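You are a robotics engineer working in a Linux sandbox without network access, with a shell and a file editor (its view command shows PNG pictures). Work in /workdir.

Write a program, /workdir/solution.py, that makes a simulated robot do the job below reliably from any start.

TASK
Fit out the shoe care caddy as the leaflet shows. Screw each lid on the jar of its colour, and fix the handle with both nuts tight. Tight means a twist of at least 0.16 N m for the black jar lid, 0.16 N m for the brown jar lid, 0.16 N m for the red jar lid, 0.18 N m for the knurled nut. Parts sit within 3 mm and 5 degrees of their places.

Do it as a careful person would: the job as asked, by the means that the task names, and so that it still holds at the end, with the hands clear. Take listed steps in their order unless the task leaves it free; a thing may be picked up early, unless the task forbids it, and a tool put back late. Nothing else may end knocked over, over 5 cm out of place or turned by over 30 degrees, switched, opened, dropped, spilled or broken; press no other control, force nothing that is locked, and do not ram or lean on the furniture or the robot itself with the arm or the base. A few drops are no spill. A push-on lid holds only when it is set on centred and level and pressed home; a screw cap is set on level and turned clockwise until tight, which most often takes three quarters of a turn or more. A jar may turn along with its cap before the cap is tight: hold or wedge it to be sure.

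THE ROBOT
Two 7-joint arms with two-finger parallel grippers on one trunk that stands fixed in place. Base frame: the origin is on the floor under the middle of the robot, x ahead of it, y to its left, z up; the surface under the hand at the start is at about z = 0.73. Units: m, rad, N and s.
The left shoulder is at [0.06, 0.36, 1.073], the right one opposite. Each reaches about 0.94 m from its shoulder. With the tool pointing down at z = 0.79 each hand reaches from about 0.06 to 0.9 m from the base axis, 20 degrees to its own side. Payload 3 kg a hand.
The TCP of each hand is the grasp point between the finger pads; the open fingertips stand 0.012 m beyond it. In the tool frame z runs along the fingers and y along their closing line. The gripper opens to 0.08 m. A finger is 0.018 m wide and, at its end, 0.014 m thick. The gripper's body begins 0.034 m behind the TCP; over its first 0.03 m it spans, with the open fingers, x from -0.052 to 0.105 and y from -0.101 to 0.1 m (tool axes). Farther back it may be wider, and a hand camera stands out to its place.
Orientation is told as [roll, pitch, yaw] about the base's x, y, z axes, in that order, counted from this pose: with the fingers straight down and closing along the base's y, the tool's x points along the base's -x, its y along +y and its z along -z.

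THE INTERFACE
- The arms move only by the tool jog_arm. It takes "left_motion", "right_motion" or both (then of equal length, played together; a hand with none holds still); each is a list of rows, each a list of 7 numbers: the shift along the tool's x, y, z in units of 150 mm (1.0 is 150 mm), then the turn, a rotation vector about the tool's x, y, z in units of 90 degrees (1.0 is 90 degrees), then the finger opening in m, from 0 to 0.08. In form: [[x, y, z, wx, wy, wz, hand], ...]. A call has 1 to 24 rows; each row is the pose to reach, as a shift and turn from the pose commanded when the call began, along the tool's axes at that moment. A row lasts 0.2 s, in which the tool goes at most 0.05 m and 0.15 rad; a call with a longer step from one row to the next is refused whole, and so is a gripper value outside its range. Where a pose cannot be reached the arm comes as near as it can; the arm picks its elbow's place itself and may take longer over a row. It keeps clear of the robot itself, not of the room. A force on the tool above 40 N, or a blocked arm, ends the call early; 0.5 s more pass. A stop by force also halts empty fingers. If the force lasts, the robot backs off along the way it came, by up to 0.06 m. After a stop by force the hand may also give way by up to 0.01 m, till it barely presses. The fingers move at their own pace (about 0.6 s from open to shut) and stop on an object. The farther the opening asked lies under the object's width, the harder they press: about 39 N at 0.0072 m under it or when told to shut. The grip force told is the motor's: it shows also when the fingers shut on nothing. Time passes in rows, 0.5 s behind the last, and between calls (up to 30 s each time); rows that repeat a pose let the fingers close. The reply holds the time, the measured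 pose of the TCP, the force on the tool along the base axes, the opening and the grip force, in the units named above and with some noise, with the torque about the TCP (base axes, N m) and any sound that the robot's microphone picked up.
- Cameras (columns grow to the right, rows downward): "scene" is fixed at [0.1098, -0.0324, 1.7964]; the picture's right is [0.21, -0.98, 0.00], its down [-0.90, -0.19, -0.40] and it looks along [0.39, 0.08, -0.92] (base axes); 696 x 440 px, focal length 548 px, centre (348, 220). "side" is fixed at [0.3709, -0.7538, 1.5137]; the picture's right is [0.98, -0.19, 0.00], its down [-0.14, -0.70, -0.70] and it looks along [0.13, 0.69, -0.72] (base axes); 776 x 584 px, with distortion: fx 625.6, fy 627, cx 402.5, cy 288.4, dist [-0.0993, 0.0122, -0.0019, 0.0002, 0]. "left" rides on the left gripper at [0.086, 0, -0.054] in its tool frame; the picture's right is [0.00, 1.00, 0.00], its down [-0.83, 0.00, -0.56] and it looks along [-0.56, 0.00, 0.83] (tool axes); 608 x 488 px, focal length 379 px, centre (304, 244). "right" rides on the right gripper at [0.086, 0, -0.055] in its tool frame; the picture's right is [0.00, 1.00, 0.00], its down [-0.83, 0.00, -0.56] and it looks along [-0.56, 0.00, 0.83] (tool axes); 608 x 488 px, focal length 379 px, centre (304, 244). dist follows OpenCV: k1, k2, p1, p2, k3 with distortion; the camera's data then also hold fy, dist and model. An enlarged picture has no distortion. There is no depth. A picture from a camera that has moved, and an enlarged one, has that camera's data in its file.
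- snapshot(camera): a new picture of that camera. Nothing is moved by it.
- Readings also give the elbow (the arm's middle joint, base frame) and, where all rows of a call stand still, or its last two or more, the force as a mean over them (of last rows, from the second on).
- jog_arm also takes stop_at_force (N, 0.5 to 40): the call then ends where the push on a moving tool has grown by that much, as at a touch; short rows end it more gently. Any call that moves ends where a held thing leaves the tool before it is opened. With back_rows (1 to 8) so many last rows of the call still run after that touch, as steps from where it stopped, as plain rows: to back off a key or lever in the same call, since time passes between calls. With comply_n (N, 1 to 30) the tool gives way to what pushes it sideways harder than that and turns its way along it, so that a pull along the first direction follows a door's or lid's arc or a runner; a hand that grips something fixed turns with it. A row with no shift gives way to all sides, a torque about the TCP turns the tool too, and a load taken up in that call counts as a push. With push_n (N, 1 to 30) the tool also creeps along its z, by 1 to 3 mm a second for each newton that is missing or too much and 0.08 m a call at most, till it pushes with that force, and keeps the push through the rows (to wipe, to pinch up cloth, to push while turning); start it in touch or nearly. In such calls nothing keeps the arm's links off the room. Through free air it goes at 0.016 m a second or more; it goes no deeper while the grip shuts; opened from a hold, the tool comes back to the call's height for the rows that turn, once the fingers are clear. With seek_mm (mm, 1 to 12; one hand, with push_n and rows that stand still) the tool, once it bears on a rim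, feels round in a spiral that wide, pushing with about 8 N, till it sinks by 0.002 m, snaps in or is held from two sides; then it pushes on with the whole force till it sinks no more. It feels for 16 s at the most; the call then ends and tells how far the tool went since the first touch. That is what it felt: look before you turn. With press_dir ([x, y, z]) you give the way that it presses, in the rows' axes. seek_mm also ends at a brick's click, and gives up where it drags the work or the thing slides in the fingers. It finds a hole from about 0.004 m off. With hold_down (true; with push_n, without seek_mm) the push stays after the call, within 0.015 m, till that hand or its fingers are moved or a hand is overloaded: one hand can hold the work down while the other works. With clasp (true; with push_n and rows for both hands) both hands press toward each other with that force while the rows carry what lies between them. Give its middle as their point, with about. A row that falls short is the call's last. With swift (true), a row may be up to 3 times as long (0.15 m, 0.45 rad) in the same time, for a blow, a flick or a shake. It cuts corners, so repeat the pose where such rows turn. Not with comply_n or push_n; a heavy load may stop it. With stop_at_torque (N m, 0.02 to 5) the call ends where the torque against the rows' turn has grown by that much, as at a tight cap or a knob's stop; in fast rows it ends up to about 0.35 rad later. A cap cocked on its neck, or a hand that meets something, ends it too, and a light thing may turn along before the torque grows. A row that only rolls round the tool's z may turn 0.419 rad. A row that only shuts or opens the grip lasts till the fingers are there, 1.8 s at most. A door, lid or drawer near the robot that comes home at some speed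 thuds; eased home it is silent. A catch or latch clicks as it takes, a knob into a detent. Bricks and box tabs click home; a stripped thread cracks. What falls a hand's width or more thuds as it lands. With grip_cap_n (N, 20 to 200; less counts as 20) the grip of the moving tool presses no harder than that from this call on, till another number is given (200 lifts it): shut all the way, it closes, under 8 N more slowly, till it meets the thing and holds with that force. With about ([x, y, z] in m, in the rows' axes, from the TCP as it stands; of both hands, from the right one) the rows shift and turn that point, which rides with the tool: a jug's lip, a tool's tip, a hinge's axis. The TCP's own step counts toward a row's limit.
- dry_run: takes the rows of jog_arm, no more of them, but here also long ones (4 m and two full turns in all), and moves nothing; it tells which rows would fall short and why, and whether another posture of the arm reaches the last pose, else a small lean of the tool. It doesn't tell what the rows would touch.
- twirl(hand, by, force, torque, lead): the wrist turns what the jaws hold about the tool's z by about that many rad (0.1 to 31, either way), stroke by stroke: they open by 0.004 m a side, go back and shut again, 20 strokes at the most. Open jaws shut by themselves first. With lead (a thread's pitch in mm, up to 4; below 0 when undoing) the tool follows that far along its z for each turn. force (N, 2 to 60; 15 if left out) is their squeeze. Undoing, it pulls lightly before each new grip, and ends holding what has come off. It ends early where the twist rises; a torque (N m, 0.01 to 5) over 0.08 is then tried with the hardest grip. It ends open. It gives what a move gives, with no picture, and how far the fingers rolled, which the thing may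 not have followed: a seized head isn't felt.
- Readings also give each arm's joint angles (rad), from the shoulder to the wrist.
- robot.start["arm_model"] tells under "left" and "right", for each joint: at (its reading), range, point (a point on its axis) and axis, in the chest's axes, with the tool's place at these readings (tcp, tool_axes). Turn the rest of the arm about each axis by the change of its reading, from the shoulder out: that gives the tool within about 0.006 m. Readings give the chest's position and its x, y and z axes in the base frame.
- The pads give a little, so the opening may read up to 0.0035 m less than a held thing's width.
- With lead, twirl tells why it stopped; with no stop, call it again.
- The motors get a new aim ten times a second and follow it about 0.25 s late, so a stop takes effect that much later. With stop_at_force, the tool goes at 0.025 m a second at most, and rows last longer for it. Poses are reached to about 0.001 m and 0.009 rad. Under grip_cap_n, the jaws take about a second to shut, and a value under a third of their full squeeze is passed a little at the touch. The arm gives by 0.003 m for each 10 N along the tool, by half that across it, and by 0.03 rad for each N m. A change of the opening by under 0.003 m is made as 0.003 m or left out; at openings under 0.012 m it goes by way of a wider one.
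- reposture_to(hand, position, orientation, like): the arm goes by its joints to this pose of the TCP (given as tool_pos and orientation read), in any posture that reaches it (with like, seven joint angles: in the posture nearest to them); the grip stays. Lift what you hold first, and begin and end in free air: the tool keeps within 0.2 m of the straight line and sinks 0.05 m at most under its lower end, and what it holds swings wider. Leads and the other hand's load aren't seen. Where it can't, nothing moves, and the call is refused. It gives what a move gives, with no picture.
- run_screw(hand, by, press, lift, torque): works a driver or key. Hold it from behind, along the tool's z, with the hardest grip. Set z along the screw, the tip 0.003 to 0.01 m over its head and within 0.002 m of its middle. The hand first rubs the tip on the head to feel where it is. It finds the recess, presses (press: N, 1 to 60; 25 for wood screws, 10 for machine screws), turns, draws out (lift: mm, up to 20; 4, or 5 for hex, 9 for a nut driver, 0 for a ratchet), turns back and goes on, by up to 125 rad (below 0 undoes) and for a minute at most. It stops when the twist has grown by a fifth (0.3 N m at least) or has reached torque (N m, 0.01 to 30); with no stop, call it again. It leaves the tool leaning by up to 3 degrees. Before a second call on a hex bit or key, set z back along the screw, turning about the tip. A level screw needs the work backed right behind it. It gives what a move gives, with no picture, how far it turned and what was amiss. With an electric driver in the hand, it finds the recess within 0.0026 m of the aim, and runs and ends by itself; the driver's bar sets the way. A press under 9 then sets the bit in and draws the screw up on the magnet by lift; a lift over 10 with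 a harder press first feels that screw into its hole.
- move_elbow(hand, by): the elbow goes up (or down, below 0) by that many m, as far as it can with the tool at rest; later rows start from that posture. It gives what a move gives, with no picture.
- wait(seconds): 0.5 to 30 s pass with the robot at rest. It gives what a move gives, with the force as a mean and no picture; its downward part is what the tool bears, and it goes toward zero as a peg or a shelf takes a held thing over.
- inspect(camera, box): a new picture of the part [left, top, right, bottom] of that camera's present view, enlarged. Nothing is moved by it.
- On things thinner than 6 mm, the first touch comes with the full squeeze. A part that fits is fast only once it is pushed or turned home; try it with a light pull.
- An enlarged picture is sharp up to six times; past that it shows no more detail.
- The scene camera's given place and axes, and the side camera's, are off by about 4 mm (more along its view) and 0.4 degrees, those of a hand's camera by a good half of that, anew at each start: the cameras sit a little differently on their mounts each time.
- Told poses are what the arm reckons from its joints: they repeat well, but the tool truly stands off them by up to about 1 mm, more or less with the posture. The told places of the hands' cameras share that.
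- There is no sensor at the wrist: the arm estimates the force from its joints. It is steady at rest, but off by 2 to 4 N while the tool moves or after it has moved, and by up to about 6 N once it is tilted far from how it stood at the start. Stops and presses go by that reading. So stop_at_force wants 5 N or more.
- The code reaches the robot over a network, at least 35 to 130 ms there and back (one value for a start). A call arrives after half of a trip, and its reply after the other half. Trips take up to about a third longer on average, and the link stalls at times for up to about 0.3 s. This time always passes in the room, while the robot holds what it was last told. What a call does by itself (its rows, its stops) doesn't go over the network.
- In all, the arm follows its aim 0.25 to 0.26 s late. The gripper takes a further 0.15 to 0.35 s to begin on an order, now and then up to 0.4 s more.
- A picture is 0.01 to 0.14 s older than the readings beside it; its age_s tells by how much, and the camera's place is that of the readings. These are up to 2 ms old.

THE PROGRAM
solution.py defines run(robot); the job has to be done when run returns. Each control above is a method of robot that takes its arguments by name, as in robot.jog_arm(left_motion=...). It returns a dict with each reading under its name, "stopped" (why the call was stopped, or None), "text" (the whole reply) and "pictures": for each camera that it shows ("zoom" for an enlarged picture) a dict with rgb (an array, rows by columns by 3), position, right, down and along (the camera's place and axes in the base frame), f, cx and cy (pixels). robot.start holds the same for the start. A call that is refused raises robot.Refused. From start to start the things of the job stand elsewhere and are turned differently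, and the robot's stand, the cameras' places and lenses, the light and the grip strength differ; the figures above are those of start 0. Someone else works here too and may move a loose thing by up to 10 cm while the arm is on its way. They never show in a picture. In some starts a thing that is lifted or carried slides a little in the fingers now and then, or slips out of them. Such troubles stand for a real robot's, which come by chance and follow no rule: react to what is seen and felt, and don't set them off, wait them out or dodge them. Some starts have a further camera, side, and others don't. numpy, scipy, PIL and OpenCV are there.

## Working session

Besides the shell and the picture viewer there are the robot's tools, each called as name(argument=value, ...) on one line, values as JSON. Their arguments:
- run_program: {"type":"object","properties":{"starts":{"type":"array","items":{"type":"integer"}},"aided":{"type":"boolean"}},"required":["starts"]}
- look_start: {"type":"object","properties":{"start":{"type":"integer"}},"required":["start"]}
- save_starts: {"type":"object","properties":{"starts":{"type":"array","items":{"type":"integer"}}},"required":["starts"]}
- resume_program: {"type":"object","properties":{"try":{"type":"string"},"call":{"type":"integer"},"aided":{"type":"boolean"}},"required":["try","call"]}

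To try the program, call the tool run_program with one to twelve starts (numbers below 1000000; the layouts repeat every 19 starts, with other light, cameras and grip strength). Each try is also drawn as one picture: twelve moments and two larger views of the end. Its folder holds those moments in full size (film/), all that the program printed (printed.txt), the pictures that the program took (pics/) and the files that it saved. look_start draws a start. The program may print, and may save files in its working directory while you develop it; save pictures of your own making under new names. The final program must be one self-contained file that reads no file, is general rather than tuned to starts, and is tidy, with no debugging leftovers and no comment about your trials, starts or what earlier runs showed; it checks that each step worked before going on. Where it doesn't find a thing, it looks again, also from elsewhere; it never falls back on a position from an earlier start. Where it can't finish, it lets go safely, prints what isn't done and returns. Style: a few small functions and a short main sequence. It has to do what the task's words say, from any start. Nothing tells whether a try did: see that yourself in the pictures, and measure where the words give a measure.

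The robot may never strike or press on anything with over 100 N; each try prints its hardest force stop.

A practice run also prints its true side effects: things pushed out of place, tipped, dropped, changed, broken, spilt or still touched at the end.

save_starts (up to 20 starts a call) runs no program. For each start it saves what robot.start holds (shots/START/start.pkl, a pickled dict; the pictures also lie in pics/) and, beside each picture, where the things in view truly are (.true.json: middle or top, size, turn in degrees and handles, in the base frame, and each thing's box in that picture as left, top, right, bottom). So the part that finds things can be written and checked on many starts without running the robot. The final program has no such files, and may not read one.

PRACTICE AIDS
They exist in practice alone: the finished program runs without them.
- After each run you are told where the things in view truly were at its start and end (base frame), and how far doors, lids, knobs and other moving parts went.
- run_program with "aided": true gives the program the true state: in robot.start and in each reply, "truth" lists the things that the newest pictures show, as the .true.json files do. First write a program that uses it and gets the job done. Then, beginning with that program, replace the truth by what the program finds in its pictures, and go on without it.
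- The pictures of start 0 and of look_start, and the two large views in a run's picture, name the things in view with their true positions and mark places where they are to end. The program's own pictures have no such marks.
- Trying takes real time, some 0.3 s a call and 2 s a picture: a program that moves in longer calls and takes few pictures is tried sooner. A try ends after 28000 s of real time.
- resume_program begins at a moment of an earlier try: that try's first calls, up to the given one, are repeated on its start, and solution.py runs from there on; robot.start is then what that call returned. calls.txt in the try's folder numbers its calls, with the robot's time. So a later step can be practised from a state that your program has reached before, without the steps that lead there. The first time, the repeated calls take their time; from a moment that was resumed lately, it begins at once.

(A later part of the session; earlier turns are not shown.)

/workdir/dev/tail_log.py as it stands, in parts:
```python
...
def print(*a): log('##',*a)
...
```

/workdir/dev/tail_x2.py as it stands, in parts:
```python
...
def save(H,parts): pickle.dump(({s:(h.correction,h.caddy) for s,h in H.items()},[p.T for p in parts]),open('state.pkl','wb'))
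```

View /tmp/p.png

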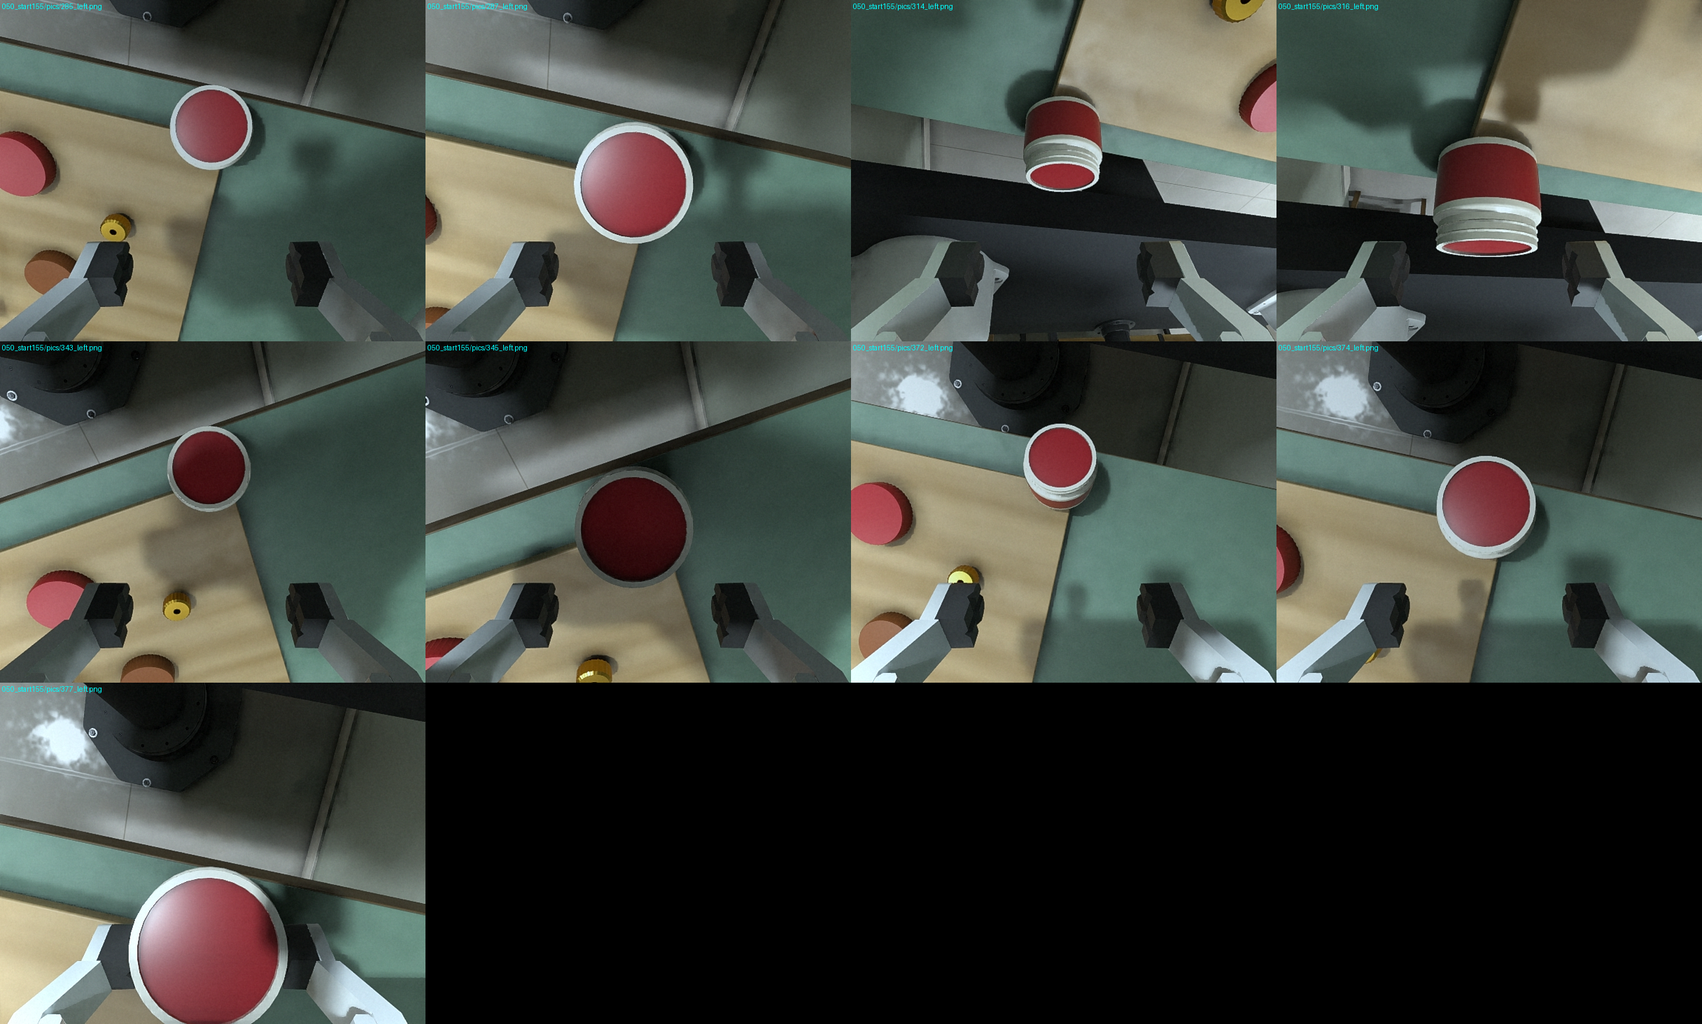

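View /workdir/runs/050_start155/film.png

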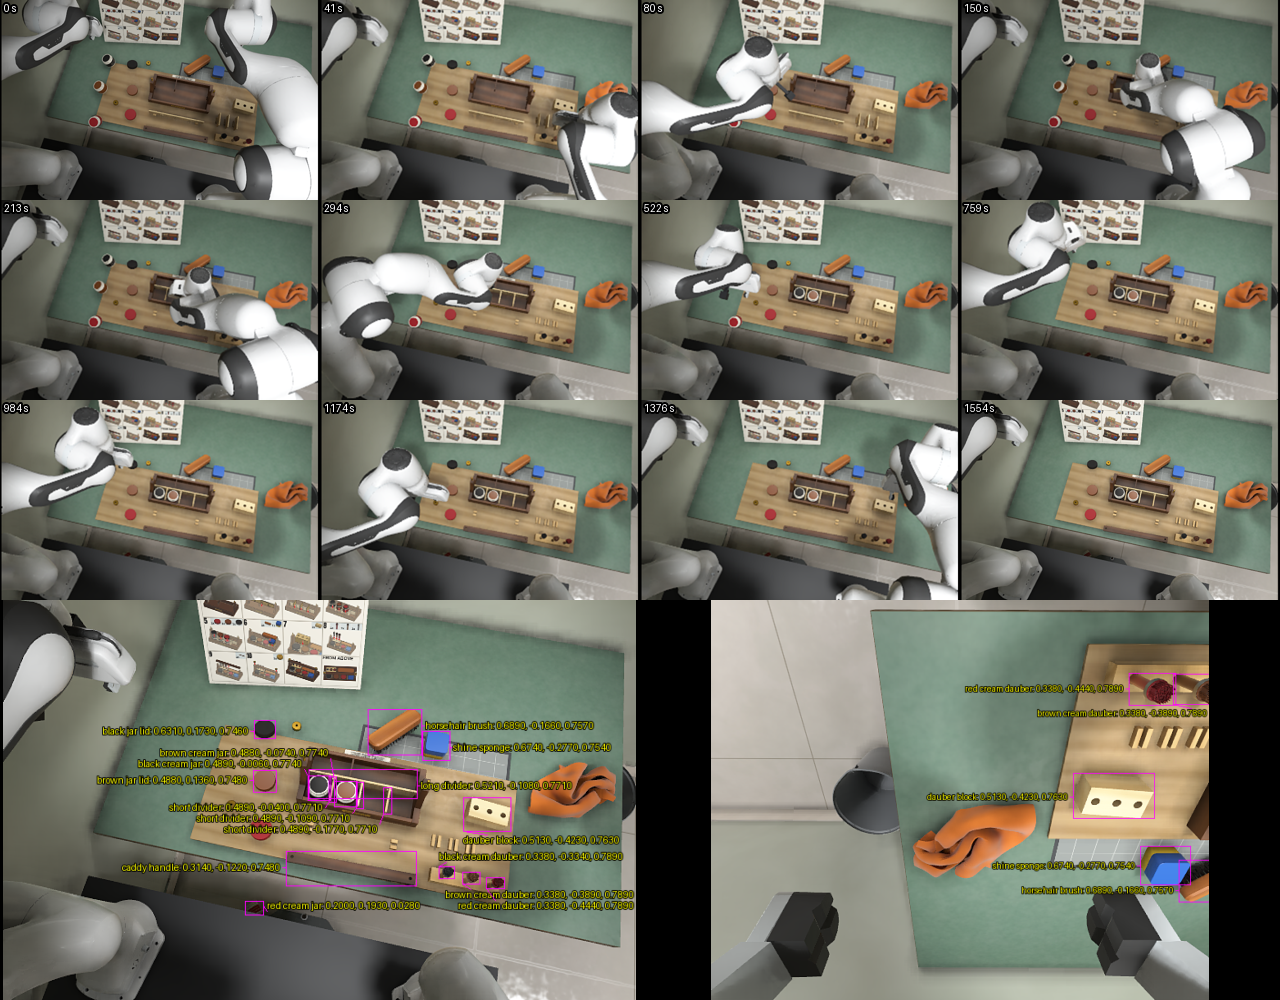

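run_program(starts=[159,160,161,162])

```text
start 159: the program ran to its end; ended at 1709 s after 810 calls; force stops 0; side effects: none; picture: runs/051_start159/film.png
truly, at the start (base frame, m): long divider middle [0.341, -0.109, 0.763], turned -90.0 degrees; short divider middle [0.373, -0.314, 0.763], turned -90.0 degrees; short divider middle [0.373, -0.356, 0.763], turned -90.0 degrees; short divider middle [0.373, -0.398, 0.763], turned -90.0 degrees; black cream jar middle [0.532, 0.195, 0.766], turned -90.0 degrees; black cream dauber middle [0.288, -0.334, 0.789], turned -90.0 degrees; brown cream jar middle [0.438, 0.236, 0.766], turned -90.0 degrees; brown cream dauber middle [0.288, -0.389, 0.789], turned -90.0 degrees; red cream jar middle [0.257, 0.268, 0.766], turned 175.0 degrees; red cream dauber middle [0.288, -0.444, 0.789], turned -90.0 degrees; dauber block middle [0.639, -0.243, 0.752], turned 90.0 degrees; shine sponge middle [0.489, -0.367, 0.765], turned -39.0 degrees; horsehair brush middle [0.473, -0.461, 0.763], turned 0.0 degrees; caddy handle middle [0.285, -0.109, 0.748], turned -90.0 degrees; black jar lid middle [0.592, 0.095, 0.743], turned 112.0 degrees; brown jar lid middle [0.448, 0.113, 0.748], turned 75.0 degrees
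truly, at the end (base frame, m): long divider middle [0.471, -0.107, 0.771], turned -90.0 degrees; short divider middle [0.437, -0.038, 0.771], turned 90.0 degrees; short divider middle [0.438, -0.106, 0.771], turned -90.0 degrees; short divider middle [0.438, -0.175, 0.771], turned -90.0 degrees; black cream jar middle [0.437, -0.004, 0.774], turned 31.0 degrees; black cream dauber middle [0.502, 0.012, 0.809], turned -134.0 degrees; brown cream jar middle [0.438, -0.072, 0.774], turned 6.0 degrees; brown cream dauber middle [0.502, -0.02, 0.809], turned -30.0 degrees; red cream jar middle [0.438, -0.141, 0.774], turned -22.0 degrees; red cream dauber middle [0.503, -0.053, 0.809], turned -21.0 degrees; dauber block middle [0.502, -0.021, 0.771], turned 90.0 degrees; shine sponge middle [0.438, -0.211, 0.773], turned 0.0 degrees; horsehair brush middle [0.503, -0.159, 0.771], turned 90.0 degrees; caddy handle middle [0.468, -0.105, 0.866], turned -90.0 degrees; black jar lid middle [0.437, -0.004, 0.795], turned -17.0 degrees; brown jar lid middle [0.438, -0.072, 0.794], turned 28.0 degrees
long divider: 0.5 mm and 0.2 degrees off its place
short divider: 1.3 mm and 0.8 degrees off its place
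short divider: 0.7 mm and 0.2 degrees off its place
short divider: 1.5 mm and 0.2 degrees off its place
black jar: 0.2 mm and 0.0 degrees off its place
brown jar: 0.3 mm and 0.0 degrees off its place
red jar: 0.8 mm and 0.0 degrees off its place
black lid: 0.9 mm and 0.0 degrees off its place
brown lid: 0.4 mm and 0.0 degrees off its place
red lid: 0.3 mm and 0.0 degrees off its place
sponge: 0.9 mm and 0.3 degrees off its place
brush: 0.2 mm and 0.1 degrees off its place
dauber block: 0.6 mm and 0.2 degrees off its place
black dauber: 0.2 mm and 0.0 degrees off its place
brown dauber: 0.7 mm and 0.0 degrees off its place
red dauber: 0.9 mm and 0.0 degrees off its place
handle: 1.7 mm and 0.1 degrees off its place
nut: 0.6 mm and 0.0 degrees off its place
the nut did not get there: stopped in row 24 (left hand): the held thing left the tool; the commanded pose is now the measured one
nut: 0.8 mm and 0.0 degrees off its place

start 160: the program ran to its end; ended at 2355 s after 1034 calls; force stops 0; side effects: none; picture: runs/051_start160/film.png
truly, at the start (base frame, m): long divider middle [0.341, 0.091, 0.763], turned -90.0 degrees; short divider middle [0.373, -0.114, 0.763], turned -90.0 degrees; short divider middle [0.373, -0.156, 0.763], turned -90.0 degrees; short divider middle [0.373, -0.198, 0.763], turned -90.0 degrees; black cream jar middle [0.6, 0.465, 0.76], turned 3.0 degrees; black cream dauber middle [0.288, -0.134, 0.789], turned -90.0 degrees; brown cream jar middle [0.416, 0.415, 0.766], turned 167.0 degrees; brown cream dauber middle [0.288, -0.189, 0.789], turned -90.0 degrees; red cream jar middle [0.308, 0.447, 0.766], turned -173.0 degrees; red cream dauber middle [0.288, -0.244, 0.789], turned -90.0 degrees; dauber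 block middle [0.455, -0.13, 0.763], turned 101.0 degrees; shine sponge middle [0.625, 0.011, 0.754], turned -161.0 degrees; horsehair brush middle [0.473, -0.261, 0.763], turned 0.0 degrees; caddy handle middle [0.285, 0.091, 0.748], turned -90.0 degrees; black jar lid middle [0.518, 0.384, 0.748], turned 73.0 degrees; brown jar lid middle [0.438, 0.336, 0.748], turned -90.0 degrees
truly, at the end (base frame, m): long divider middle [0.472, 0.092, 0.771], turned -90.0 degrees; short divider middle [0.44, 0.161, 0.771], turned -90.0 degrees; short divider middle [0.44, 0.092, 0.771], turned -90.0 degrees; short divider middle [0.438, 0.024, 0.771], turned -90.0 degrees; black cream jar middle [0.439, 0.196, 0.774], turned 122.0 degrees; black cream dauber middle [0.506, 0.209, 0.809], turned -44.0 degrees; brown cream jar middle [0.44, 0.127, 0.774], turned -127.0 degrees; brown cream dauber middle [0.505, 0.176, 0.809], turned -44.0 degrees; red cream jar middle [0.438, 0.058, 0.774], turned -157.0 degrees; red cream dauber middle [0.505, 0.144, 0.809], turned -46.0 degrees; dauber block middle [0.505, 0.177, 0.771], turned 89.0 degrees; shine sponge middle [0.438, -0.01, 0.773], turned -92.0 degrees; horsehair brush middle [0.504, 0.039, 0.771], turned 90.0 degrees; caddy handle middle [0.47, 0.093, 0.866], turned -90.0 degrees; black jar lid middle [0.439, 0.196, 0.794], turned 75.0 degrees; brown jar lid middle [0.44, 0.127, 0.794], turned -165.0 degrees
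long divider: 0.5 mm and 0.2 degrees off its place
short divider: 1.0 mm and 0.2 degrees off its place
short divider: 1.0 mm and 0.4 degrees off its place
short divider: 1.4 mm and 0.3 degrees off its place
black jar: 0.8 mm and 0.0 degrees off its place
brown jar: 0.2 mm and 0.0 degrees off its place
red jar: 0.5 mm and 0.0 degrees off its place
black lid: 0.6 mm and 0.0 degrees off its place
brown lid: 0.7 mm and 0.0 degrees off its place
the fingers met something on their way to the red lid
red lid: 0.4 mm and 0.0 degrees off its place
sponge: 1.0 mm and 1.0 degrees off its place
brush: 0.5 mm and 0.1 degrees off its place
dauber block: 1.1 mm and 0.3 degrees off its place
black dauber: 0.6 mm and 0.0 degrees off its place
brown dauber: 0.8 mm and 0.0 degrees off its place
red dauber: 1.7 mm and 0.0 degrees off its place
black dauber: 0.6 mm and 0.0 degrees off its place
brown dauber: 1.1 mm and 0.0 degrees off its place
handle: 0.3 mm and 0.2 degrees off its place
nut: 0.6 mm and 0.0 degrees off its place
the fingers met something on their way to the nut
the fingers met something on their way to the nut
nut: 0.8 mm and 0.0 degrees off its place

start 161: the program ran to its end; ended at 1800 s after 866 calls; force stops 1, the hardest at 40 N; side effects: none; picture: runs/051_start161/film.png
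truly, at the start (base frame, m): long divider middle [0.341, -0.109, 0.763], turned -90.0 degrees; short divider middle [0.373, -0.314, 0.763], turned -90.0 degrees; short divider middle [0.373, -0.356, 0.763], turned -90.0 degrees; short divider middle [0.373, -0.398, 0.763], turned -90.0 degrees; black cream jar middle [0.558, 0.26, 0.766], turned 57.0 degrees; black cream dauber middle [0.288, -0.334, 0.789], turned -90.0 degrees; brown cream jar middle [0.438, 0.236, 0.766], turned -90.0 degrees; brown cream dauber middle [0.288, -0.389, 0.789], turned -90.0 degrees; red cream jar middle [0.348, 0.236, 0.766], turned -90.0 degrees; red cream dauber middle [0.288, -0.444, 0.789], turned -90.0 degrees; dauber block middle [0.458, -0.354, 0.763], turned -90.0 degrees; shine sponge middle [0.543, -0.384, 0.765], turned -143.0 degrees; horsehair brush middle [0.473, -0.461, 0.763], turned 0.0 degrees; caddy handle middle [0.285, -0.109, 0.748], turned -90.0 degrees; black jar lid middle [0.533, 0.116, 0.748], turned -109.0 degrees; brown jar lid middle [0.586, -0.046, 0.744], turned 78.0 degrees
truly, at the end (base frame, m): long divider middle [0.471, -0.109, 0.771], turned -91.0 degrees; short divider middle [0.437, -0.177, 0.771], turned 89.0 degrees; short divider middle [0.438, -0.108, 0.771], turned -91.0 degrees; short divider middle [0.439, -0.04, 0.771], turned 89.0 degrees; black cream jar middle [0.44, -0.005, 0.774], turned 175.0 degrees; black cream dauber middle [0.505, 0.008, 0.809], turned -151.0 degrees; brown cream jar middle [0.439, -0.074, 0.774], turned -169.0 degrees; brown cream dauber middle [0.505, -0.024, 0.809], turned -19.0 degrees; red cream jar middle [0.438, -0.143, 0.774], turned 23.0 degrees; red cream dauber middle [0.504, -0.058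, 0.809], turned -34.0 degrees; dauber block middle [0.505, -0.024, 0.771], turned -91.0 degrees; shine sponge middle [0.437, -0.213, 0.773], turned -92.0 degrees; horsehair brush middle [0.503, -0.162, 0.771], turned 89.0 degrees; caddy handle middle [0.47, -0.108, 0.866], turned -91.0 degrees; black jar lid middle [0.44, -0.005, 0.795], turned -134.0 degrees; brown jar lid middle [0.439, -0.074, 0.794], turned -98.0 degrees
long divider: 0.4 mm and 0.1 degrees off its place
short divider: 0.5 mm and 0.2 degrees off its place
short divider: 0.7 mm and 0.1 degrees off its place
short divider: 1.5 mm and 0.1 degrees off its place
the black jar is not where it should be
black jar: 0.3 mm and 0.0 degrees off its place
brown jar: 0.9 mm and 0.0 degrees off its place
red jar: 0.5 mm and 0.0 degrees off its place
black lid: 0.3 mm and 0.0 degrees off its place
brown lid: 0.5 mm and 0.0 degrees off its place
red lid: 0.6 mm and 0.0 degrees off its place
sponge: 1.2 mm and 0.5 degrees off its place
brush: 0.4 mm and 0.3 degrees off its place
dauber block: 0.6 mm and 0.3 degrees off its place
black dauber: 0.5 mm and 0.0 degrees off its place
brown dauber: 0.8 mm and 0.0 degrees off its place
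red dauber: 0.4 mm and 0.0 degrees off its place
handle: 1.6 mm and 0.2 degrees off its place
nut: 0.5 mm and 0.0 degrees off its place
nut: 1.2 mm and 0.0 degrees off its place

start 162: the program ran to its end; ended at 1752 s after 840 calls; force stops 0; side effects: none; picture: runs/051_start162/film.png
truly, at the start (base frame, m): long divider middle [0.491, -0.059, 0.763], turned -90.0 degrees; short divider middle [0.523, -0.264, 0.763], turned -90.0 degrees; short divider middle [0.523, -0.306, 0.763], turned -90.0 degrees; short divider middle [0.523, -0.348, 0.763], turned -90.0 degrees; black cream jar middle [0.745, 0.303, 0.761], turned 34.0 degrees; black cream dauber middle [0.438, -0.284, 0.789], turned -90.0 degrees; brown cream jar middle [0.591, 0.325, 0.766], turned -50.0 degrees; brown cream dauber middle [0.438, -0.339, 0.789], turned -90.0 degrees; red cream jar middle [0.5, 0.305, 0.766], turned 76.0 degrees; red cream dauber middle [0.438, -0.394, 0.789], turned -90.0 degrees; dauber block middle [0.777, -0.069, 0.752], turned -151.0 degrees; shine sponge middle [0.749, -0.295, 0.76], turned 7.0 degrees; horsehair brush middle [0.652, -0.406, 0.763], turned -6.0 degrees; caddy handle middle [0.435, -0.059, 0.748], turned -90.0 degrees; black jar lid middle [0.709, 0.152, 0.748], turned -113.0 degrees; brown jar lid middle [0.588, 0.186, 0.748], turned -90.0 degrees
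truly, at the end (base frame, m): long divider middle [0.615, -0.061, 0.771], turned -91.0 degrees; short divider middle [0.584, 0.009, 0.771], turned -91.0 degrees; short divider middle [0.582, -0.06, 0.771], turned -91.0 degrees; short divider middle [0.581, -0.129, 0.771], turned -91.0 degrees; black cream jar middle [0.586, 0.045, 0.774], turned 109.0 degrees; black cream dauber middle [0.651, 0.058, 0.809], turned -64.0 degrees; brown cream jar middle [0.583, -0.025, 0.774], turned 83.0 degrees; brown cream dauber middle [0.65, 0.026, 0.809], turned -64.0 degrees; red cream jar middle [0.58, -0.094, 0.774], turned 128.0 degrees; red cream dauber middle [0.649, -0.008, 0.809], turned -55.0 degrees; dauber block middle [0.65, 0.026, 0.771], turned -92.0 degrees; shine sponge middle [0.579, -0.164, 0.773], turned -2.0 degrees; horsehair brush middle [0.646, -0.114, 0.771], turned 89.0 degrees; caddy handle middle [0.613, -0.061, 0.866], turned -91.0 degrees; black jar lid middle [0.586, 0.045, 0.795], turned -135.0 degrees; brown jar lid middle [0.583, -0.025, 0.795], turned -104.0 degrees
long divider: 0.5 mm and 0.1 degrees off its place
short divider: 1.5 mm and 0.1 degrees off its place
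short divider: 1.4 mm and 0.5 degrees off its place
short divider: 1.4 mm and 0.6 degrees off its place
black jar: 0.9 mm and 0.0 degrees off its place
brown jar: 1.0 mm and 0.0 degrees off its place
red jar: 0.1 mm and 0.0 degrees off its place
black lid: 0.3 mm and 0.0 degrees off its place
brown lid: 0.4 mm and 0.0 degrees off its place
red lid: 0.6 mm and 0.0 degrees off its place
sponge: 1.0 mm and 0.2 degrees off its place
brush: 0.4 mm and 0.2 degrees off its place
dauber block: 0.7 mm and 0.2 degrees off its place
black dauber: 0.3 mm and 0.0 degrees off its place
brown dauber: 0.8 mm and 0.0 degrees off its place
red dauber: 0.4 mm and 0.0 degrees off its place
handle: 0.8 mm and 0.3 degrees off its place
nut: 1.0 mm and 0.0 degrees off its place
nut: 1.6 mm and 0.0 degrees off its place
```

```bash
cd /workdir; for d in runs/051_*; do echo $d twirls $(grep -c twirl $d/calls.txt); done
```

```text
runs/051_start159 twirls 10
runs/051_start160 twirls 10
runs/051_start161 twirls 10
runs/051_start162 twirls 10
```

```bash
cd /workdir; python3 - <<'E'
import numpy as np, glob, os, json
from PIL import Image, ImageDraw
# long, three shorts (y high to low), jars, daubers, block, sponge, brush, handle; mm
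R={153:[569,-58,536,11,536,-58,537,-127,535,45,536,-23,537,-93,601,61,601,28,601,-6,601,27,536,-162,602,-111,567,-57],
154:[519,46,488,114,487,46,487,-23,486,149,487,80,487,11,552,164,551,131,551,98,552,131,486,-58,552,-7,517,44],
156:[565,92,534,162,533,93,532,24,536,197,533,128,533,58,601,210,600,176,600,143,600,177,531,-11,597,38,563,93],
157:[517,41,488,112,485,43,482,-27,489,148,487,79,484,9,554,160,553,126,552,94,553,127,480,-61,549,-12,516,41],
158:[572,42,542,111,540,42,539,-27,541,147,541,77,539,8,608,160,608,127,607,94,608,127,539,-62,603,-12,571,43],
159:[471,-107,437,-38,438,-106,438,-175,437,-4,438,-72,438,-141,502,12,502,-20,503,-53,502,-21,438,-211,503,-159,468,-105],
160:[472,92,440,161,440,92,438,24,439,196,440,127,438,58,506,209,505,176,505,144,505,177,438,-10,504,39,470,93],
161:[471,-109,439,-40,438,-108,437,-177,440,-5,439,-74,438,-143,505,8,505,-24,504,-58,505,-24,437,-213,503,-162,470,-108],
162:[615,-61,584,9,582,-60,581,-129,586,45,583,-25,580,-94,651,58,650,26,649,-8,650,26,579,-164,646,-114,613,-61]}
S=np.array([[2,0],[-30.5,69],[-30.5,0],[-30.5,-69],[-30.5,103.5],[-30.5,34.5],[-30.5,-34.5],[34.5,118.5],[34.5,85.5],[34.5,52.5],[34.5,85.5],[-30.5,-103.5],[34.5,-52.5],[0,0]])@[1,1j]
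for s,v in R.items():
    P=np.array(v).reshape(-1,2)@[1,1j]; r=np.vdot(S-S.mean(),P-P.mean()); r/=abs(r); k=[0,1,2,3,13]; o=(P[k]-r*S[k]).mean()
    print(s,f'caddy turn {np.degrees(np.angle(r)):.1f} worst {np.abs((P-o)/r-S).max():.1f} mm')
W=Image.new('RGB',(6*304,3*244))
for i,s in enumerate(R):
    D=glob.glob(f'runs/05[01]_start{s}/')[0]; calls=[l.split() for l in open(D+'calls.txt') if l[0].isdigit()]
    snaps=[k for k,c in enumerate(calls) if c[3]=='snapshot']; files=[f for f in sorted(glob.glob(D+'pics/*.png'),key=lambda f:int(os.path.basename(f).split('_')[0])) if not os.path.basename(f).startswith('000')]
    tw=[k for k,c in enumerate(calls) if c[3]=='twirl']
    for j,t in enumerate((tw[4],tw[9])):
        im=Image.open(files[snaps.index(t+1)+2]).convert('RGB').point(lambda v:int(255*(v/255)**.75)).resize((304,244),Image.LANCZOS); ImageDraw.Draw(im).text((3,3),f'{s} nut {j+1}',fill=(0,255,255))
        W.paste(im,((2*i+j)%6*304,(2*i+j)//6*244))
    if s==161:
        n=[int(os.path.basename(f).split('_')[0]) for f in files]
        print([(calls[k][0],calls[k][1],round(float(calls[k][1])-float(calls[k-1][1]),1)) for k in range(1,len(calls)) if calls[k][3]=='twirl'])
W.save('/tmp/p.png')
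E
cat runs/051_start161/printed.txt | grep -v "off its place"; grep -vE "^[0-9]+ [0-9.]+ s [a-z_]+$" runs/051_start161/calls.txt | head; cmp solution.py runs/051_start161/solution.py && cmp solution.py runs/050_start153/solution.py && echo same; grep -nE "open\(|pickle|truth|/workdir" solution.py
```

```text
153 caddy turn 0.3 worst 1.1 mm
154 caddy turn -0.0 worst 1.5 mm
156 caddy turn -1.3 worst 1.4 mm
157 caddy turn -2.1 worst 2.2 mm
158 caddy turn -1.2 worst 1.7 mm
159 caddy turn 0.4 worst 1.3 mm
160 caddy turn -0.7 worst 1.7 mm
161 caddy turn -0.9 worst 1.3 mm
162 caddy turn -1.6 worst 2.4 mm
[('806', '1423.1', 9.9), ('809', '1463.3', 38.9), ('812', '1503.8', 39.3), ('815', '1543.9', 38.9), ('818', '1581.4', 36.3), ('846', '1633.8', 18.5), ('849', '1674.0', 39.0), ('852', '1713.6', 38.3), ('855', '1754.0', 39.2), ('858', '1791.2', 36.0)]
the black jar is not where it should be
same
```

View /tmp/p.png

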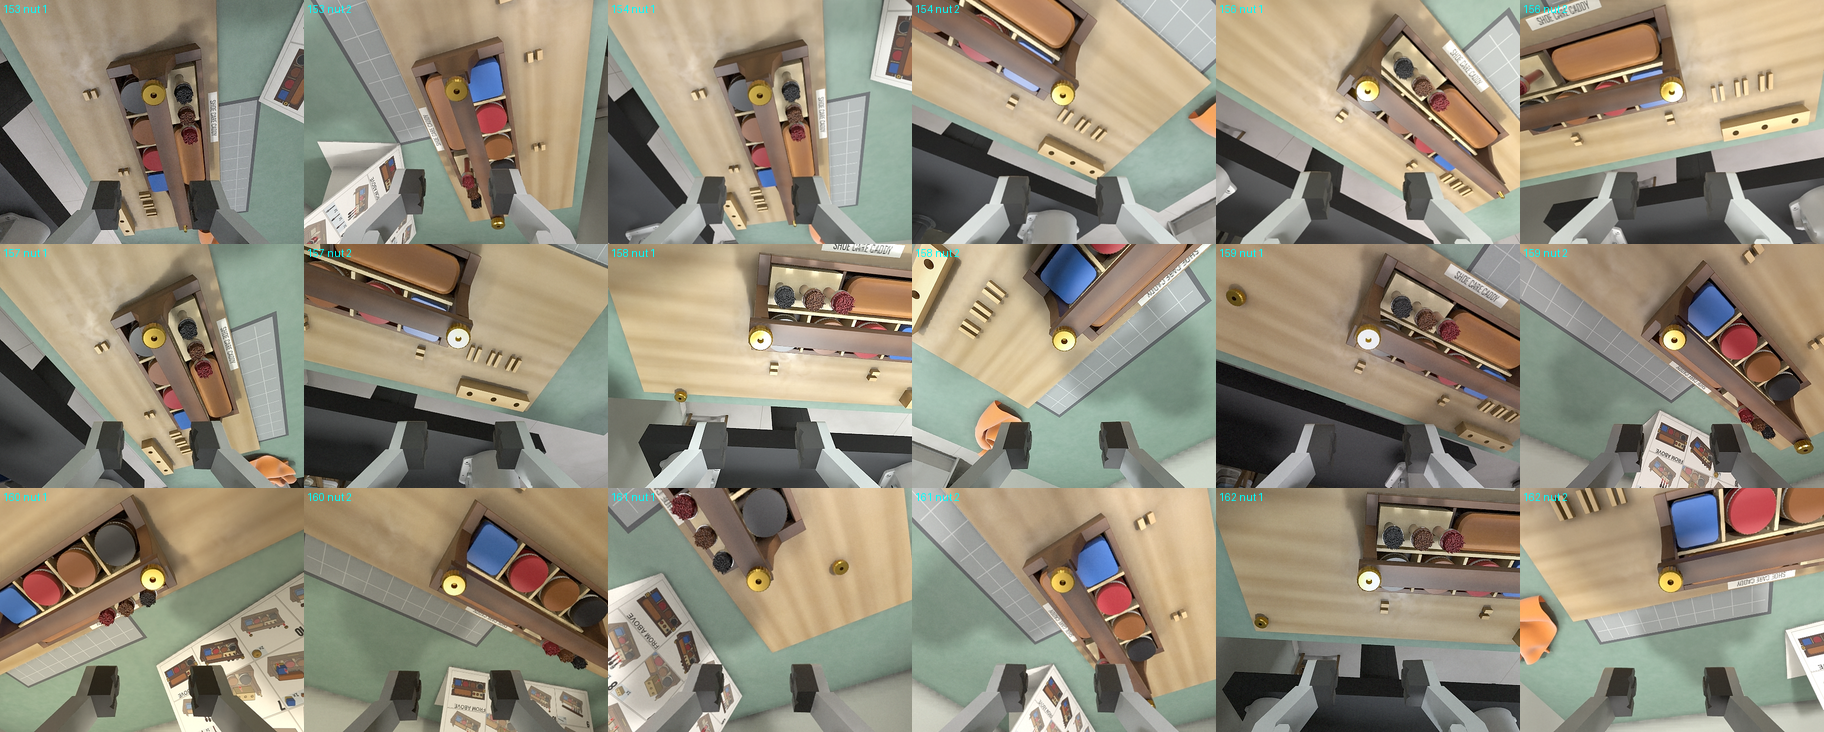

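View /workdir/runs/051_start161/film.png

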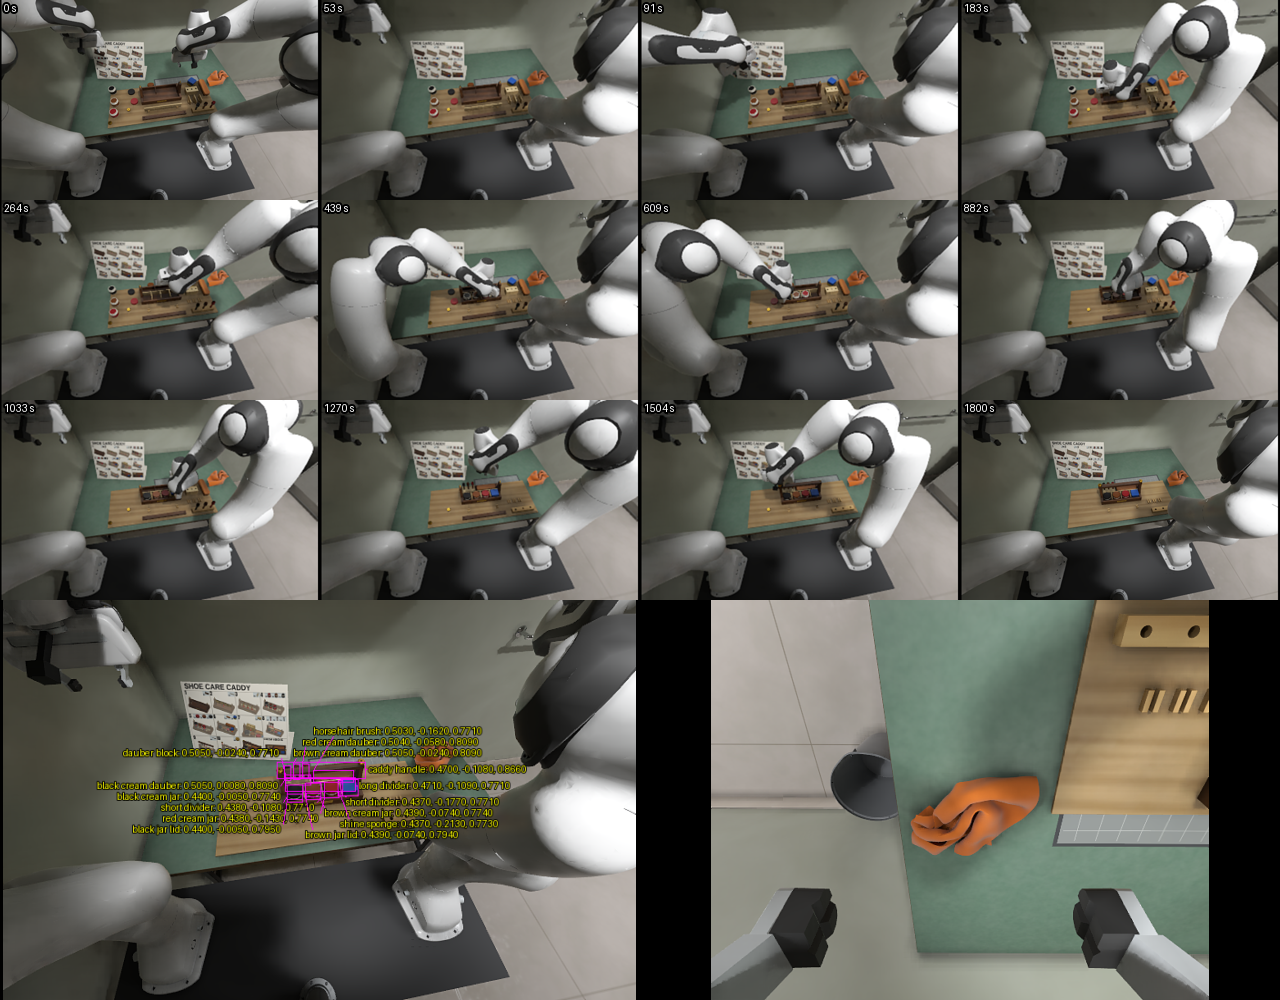

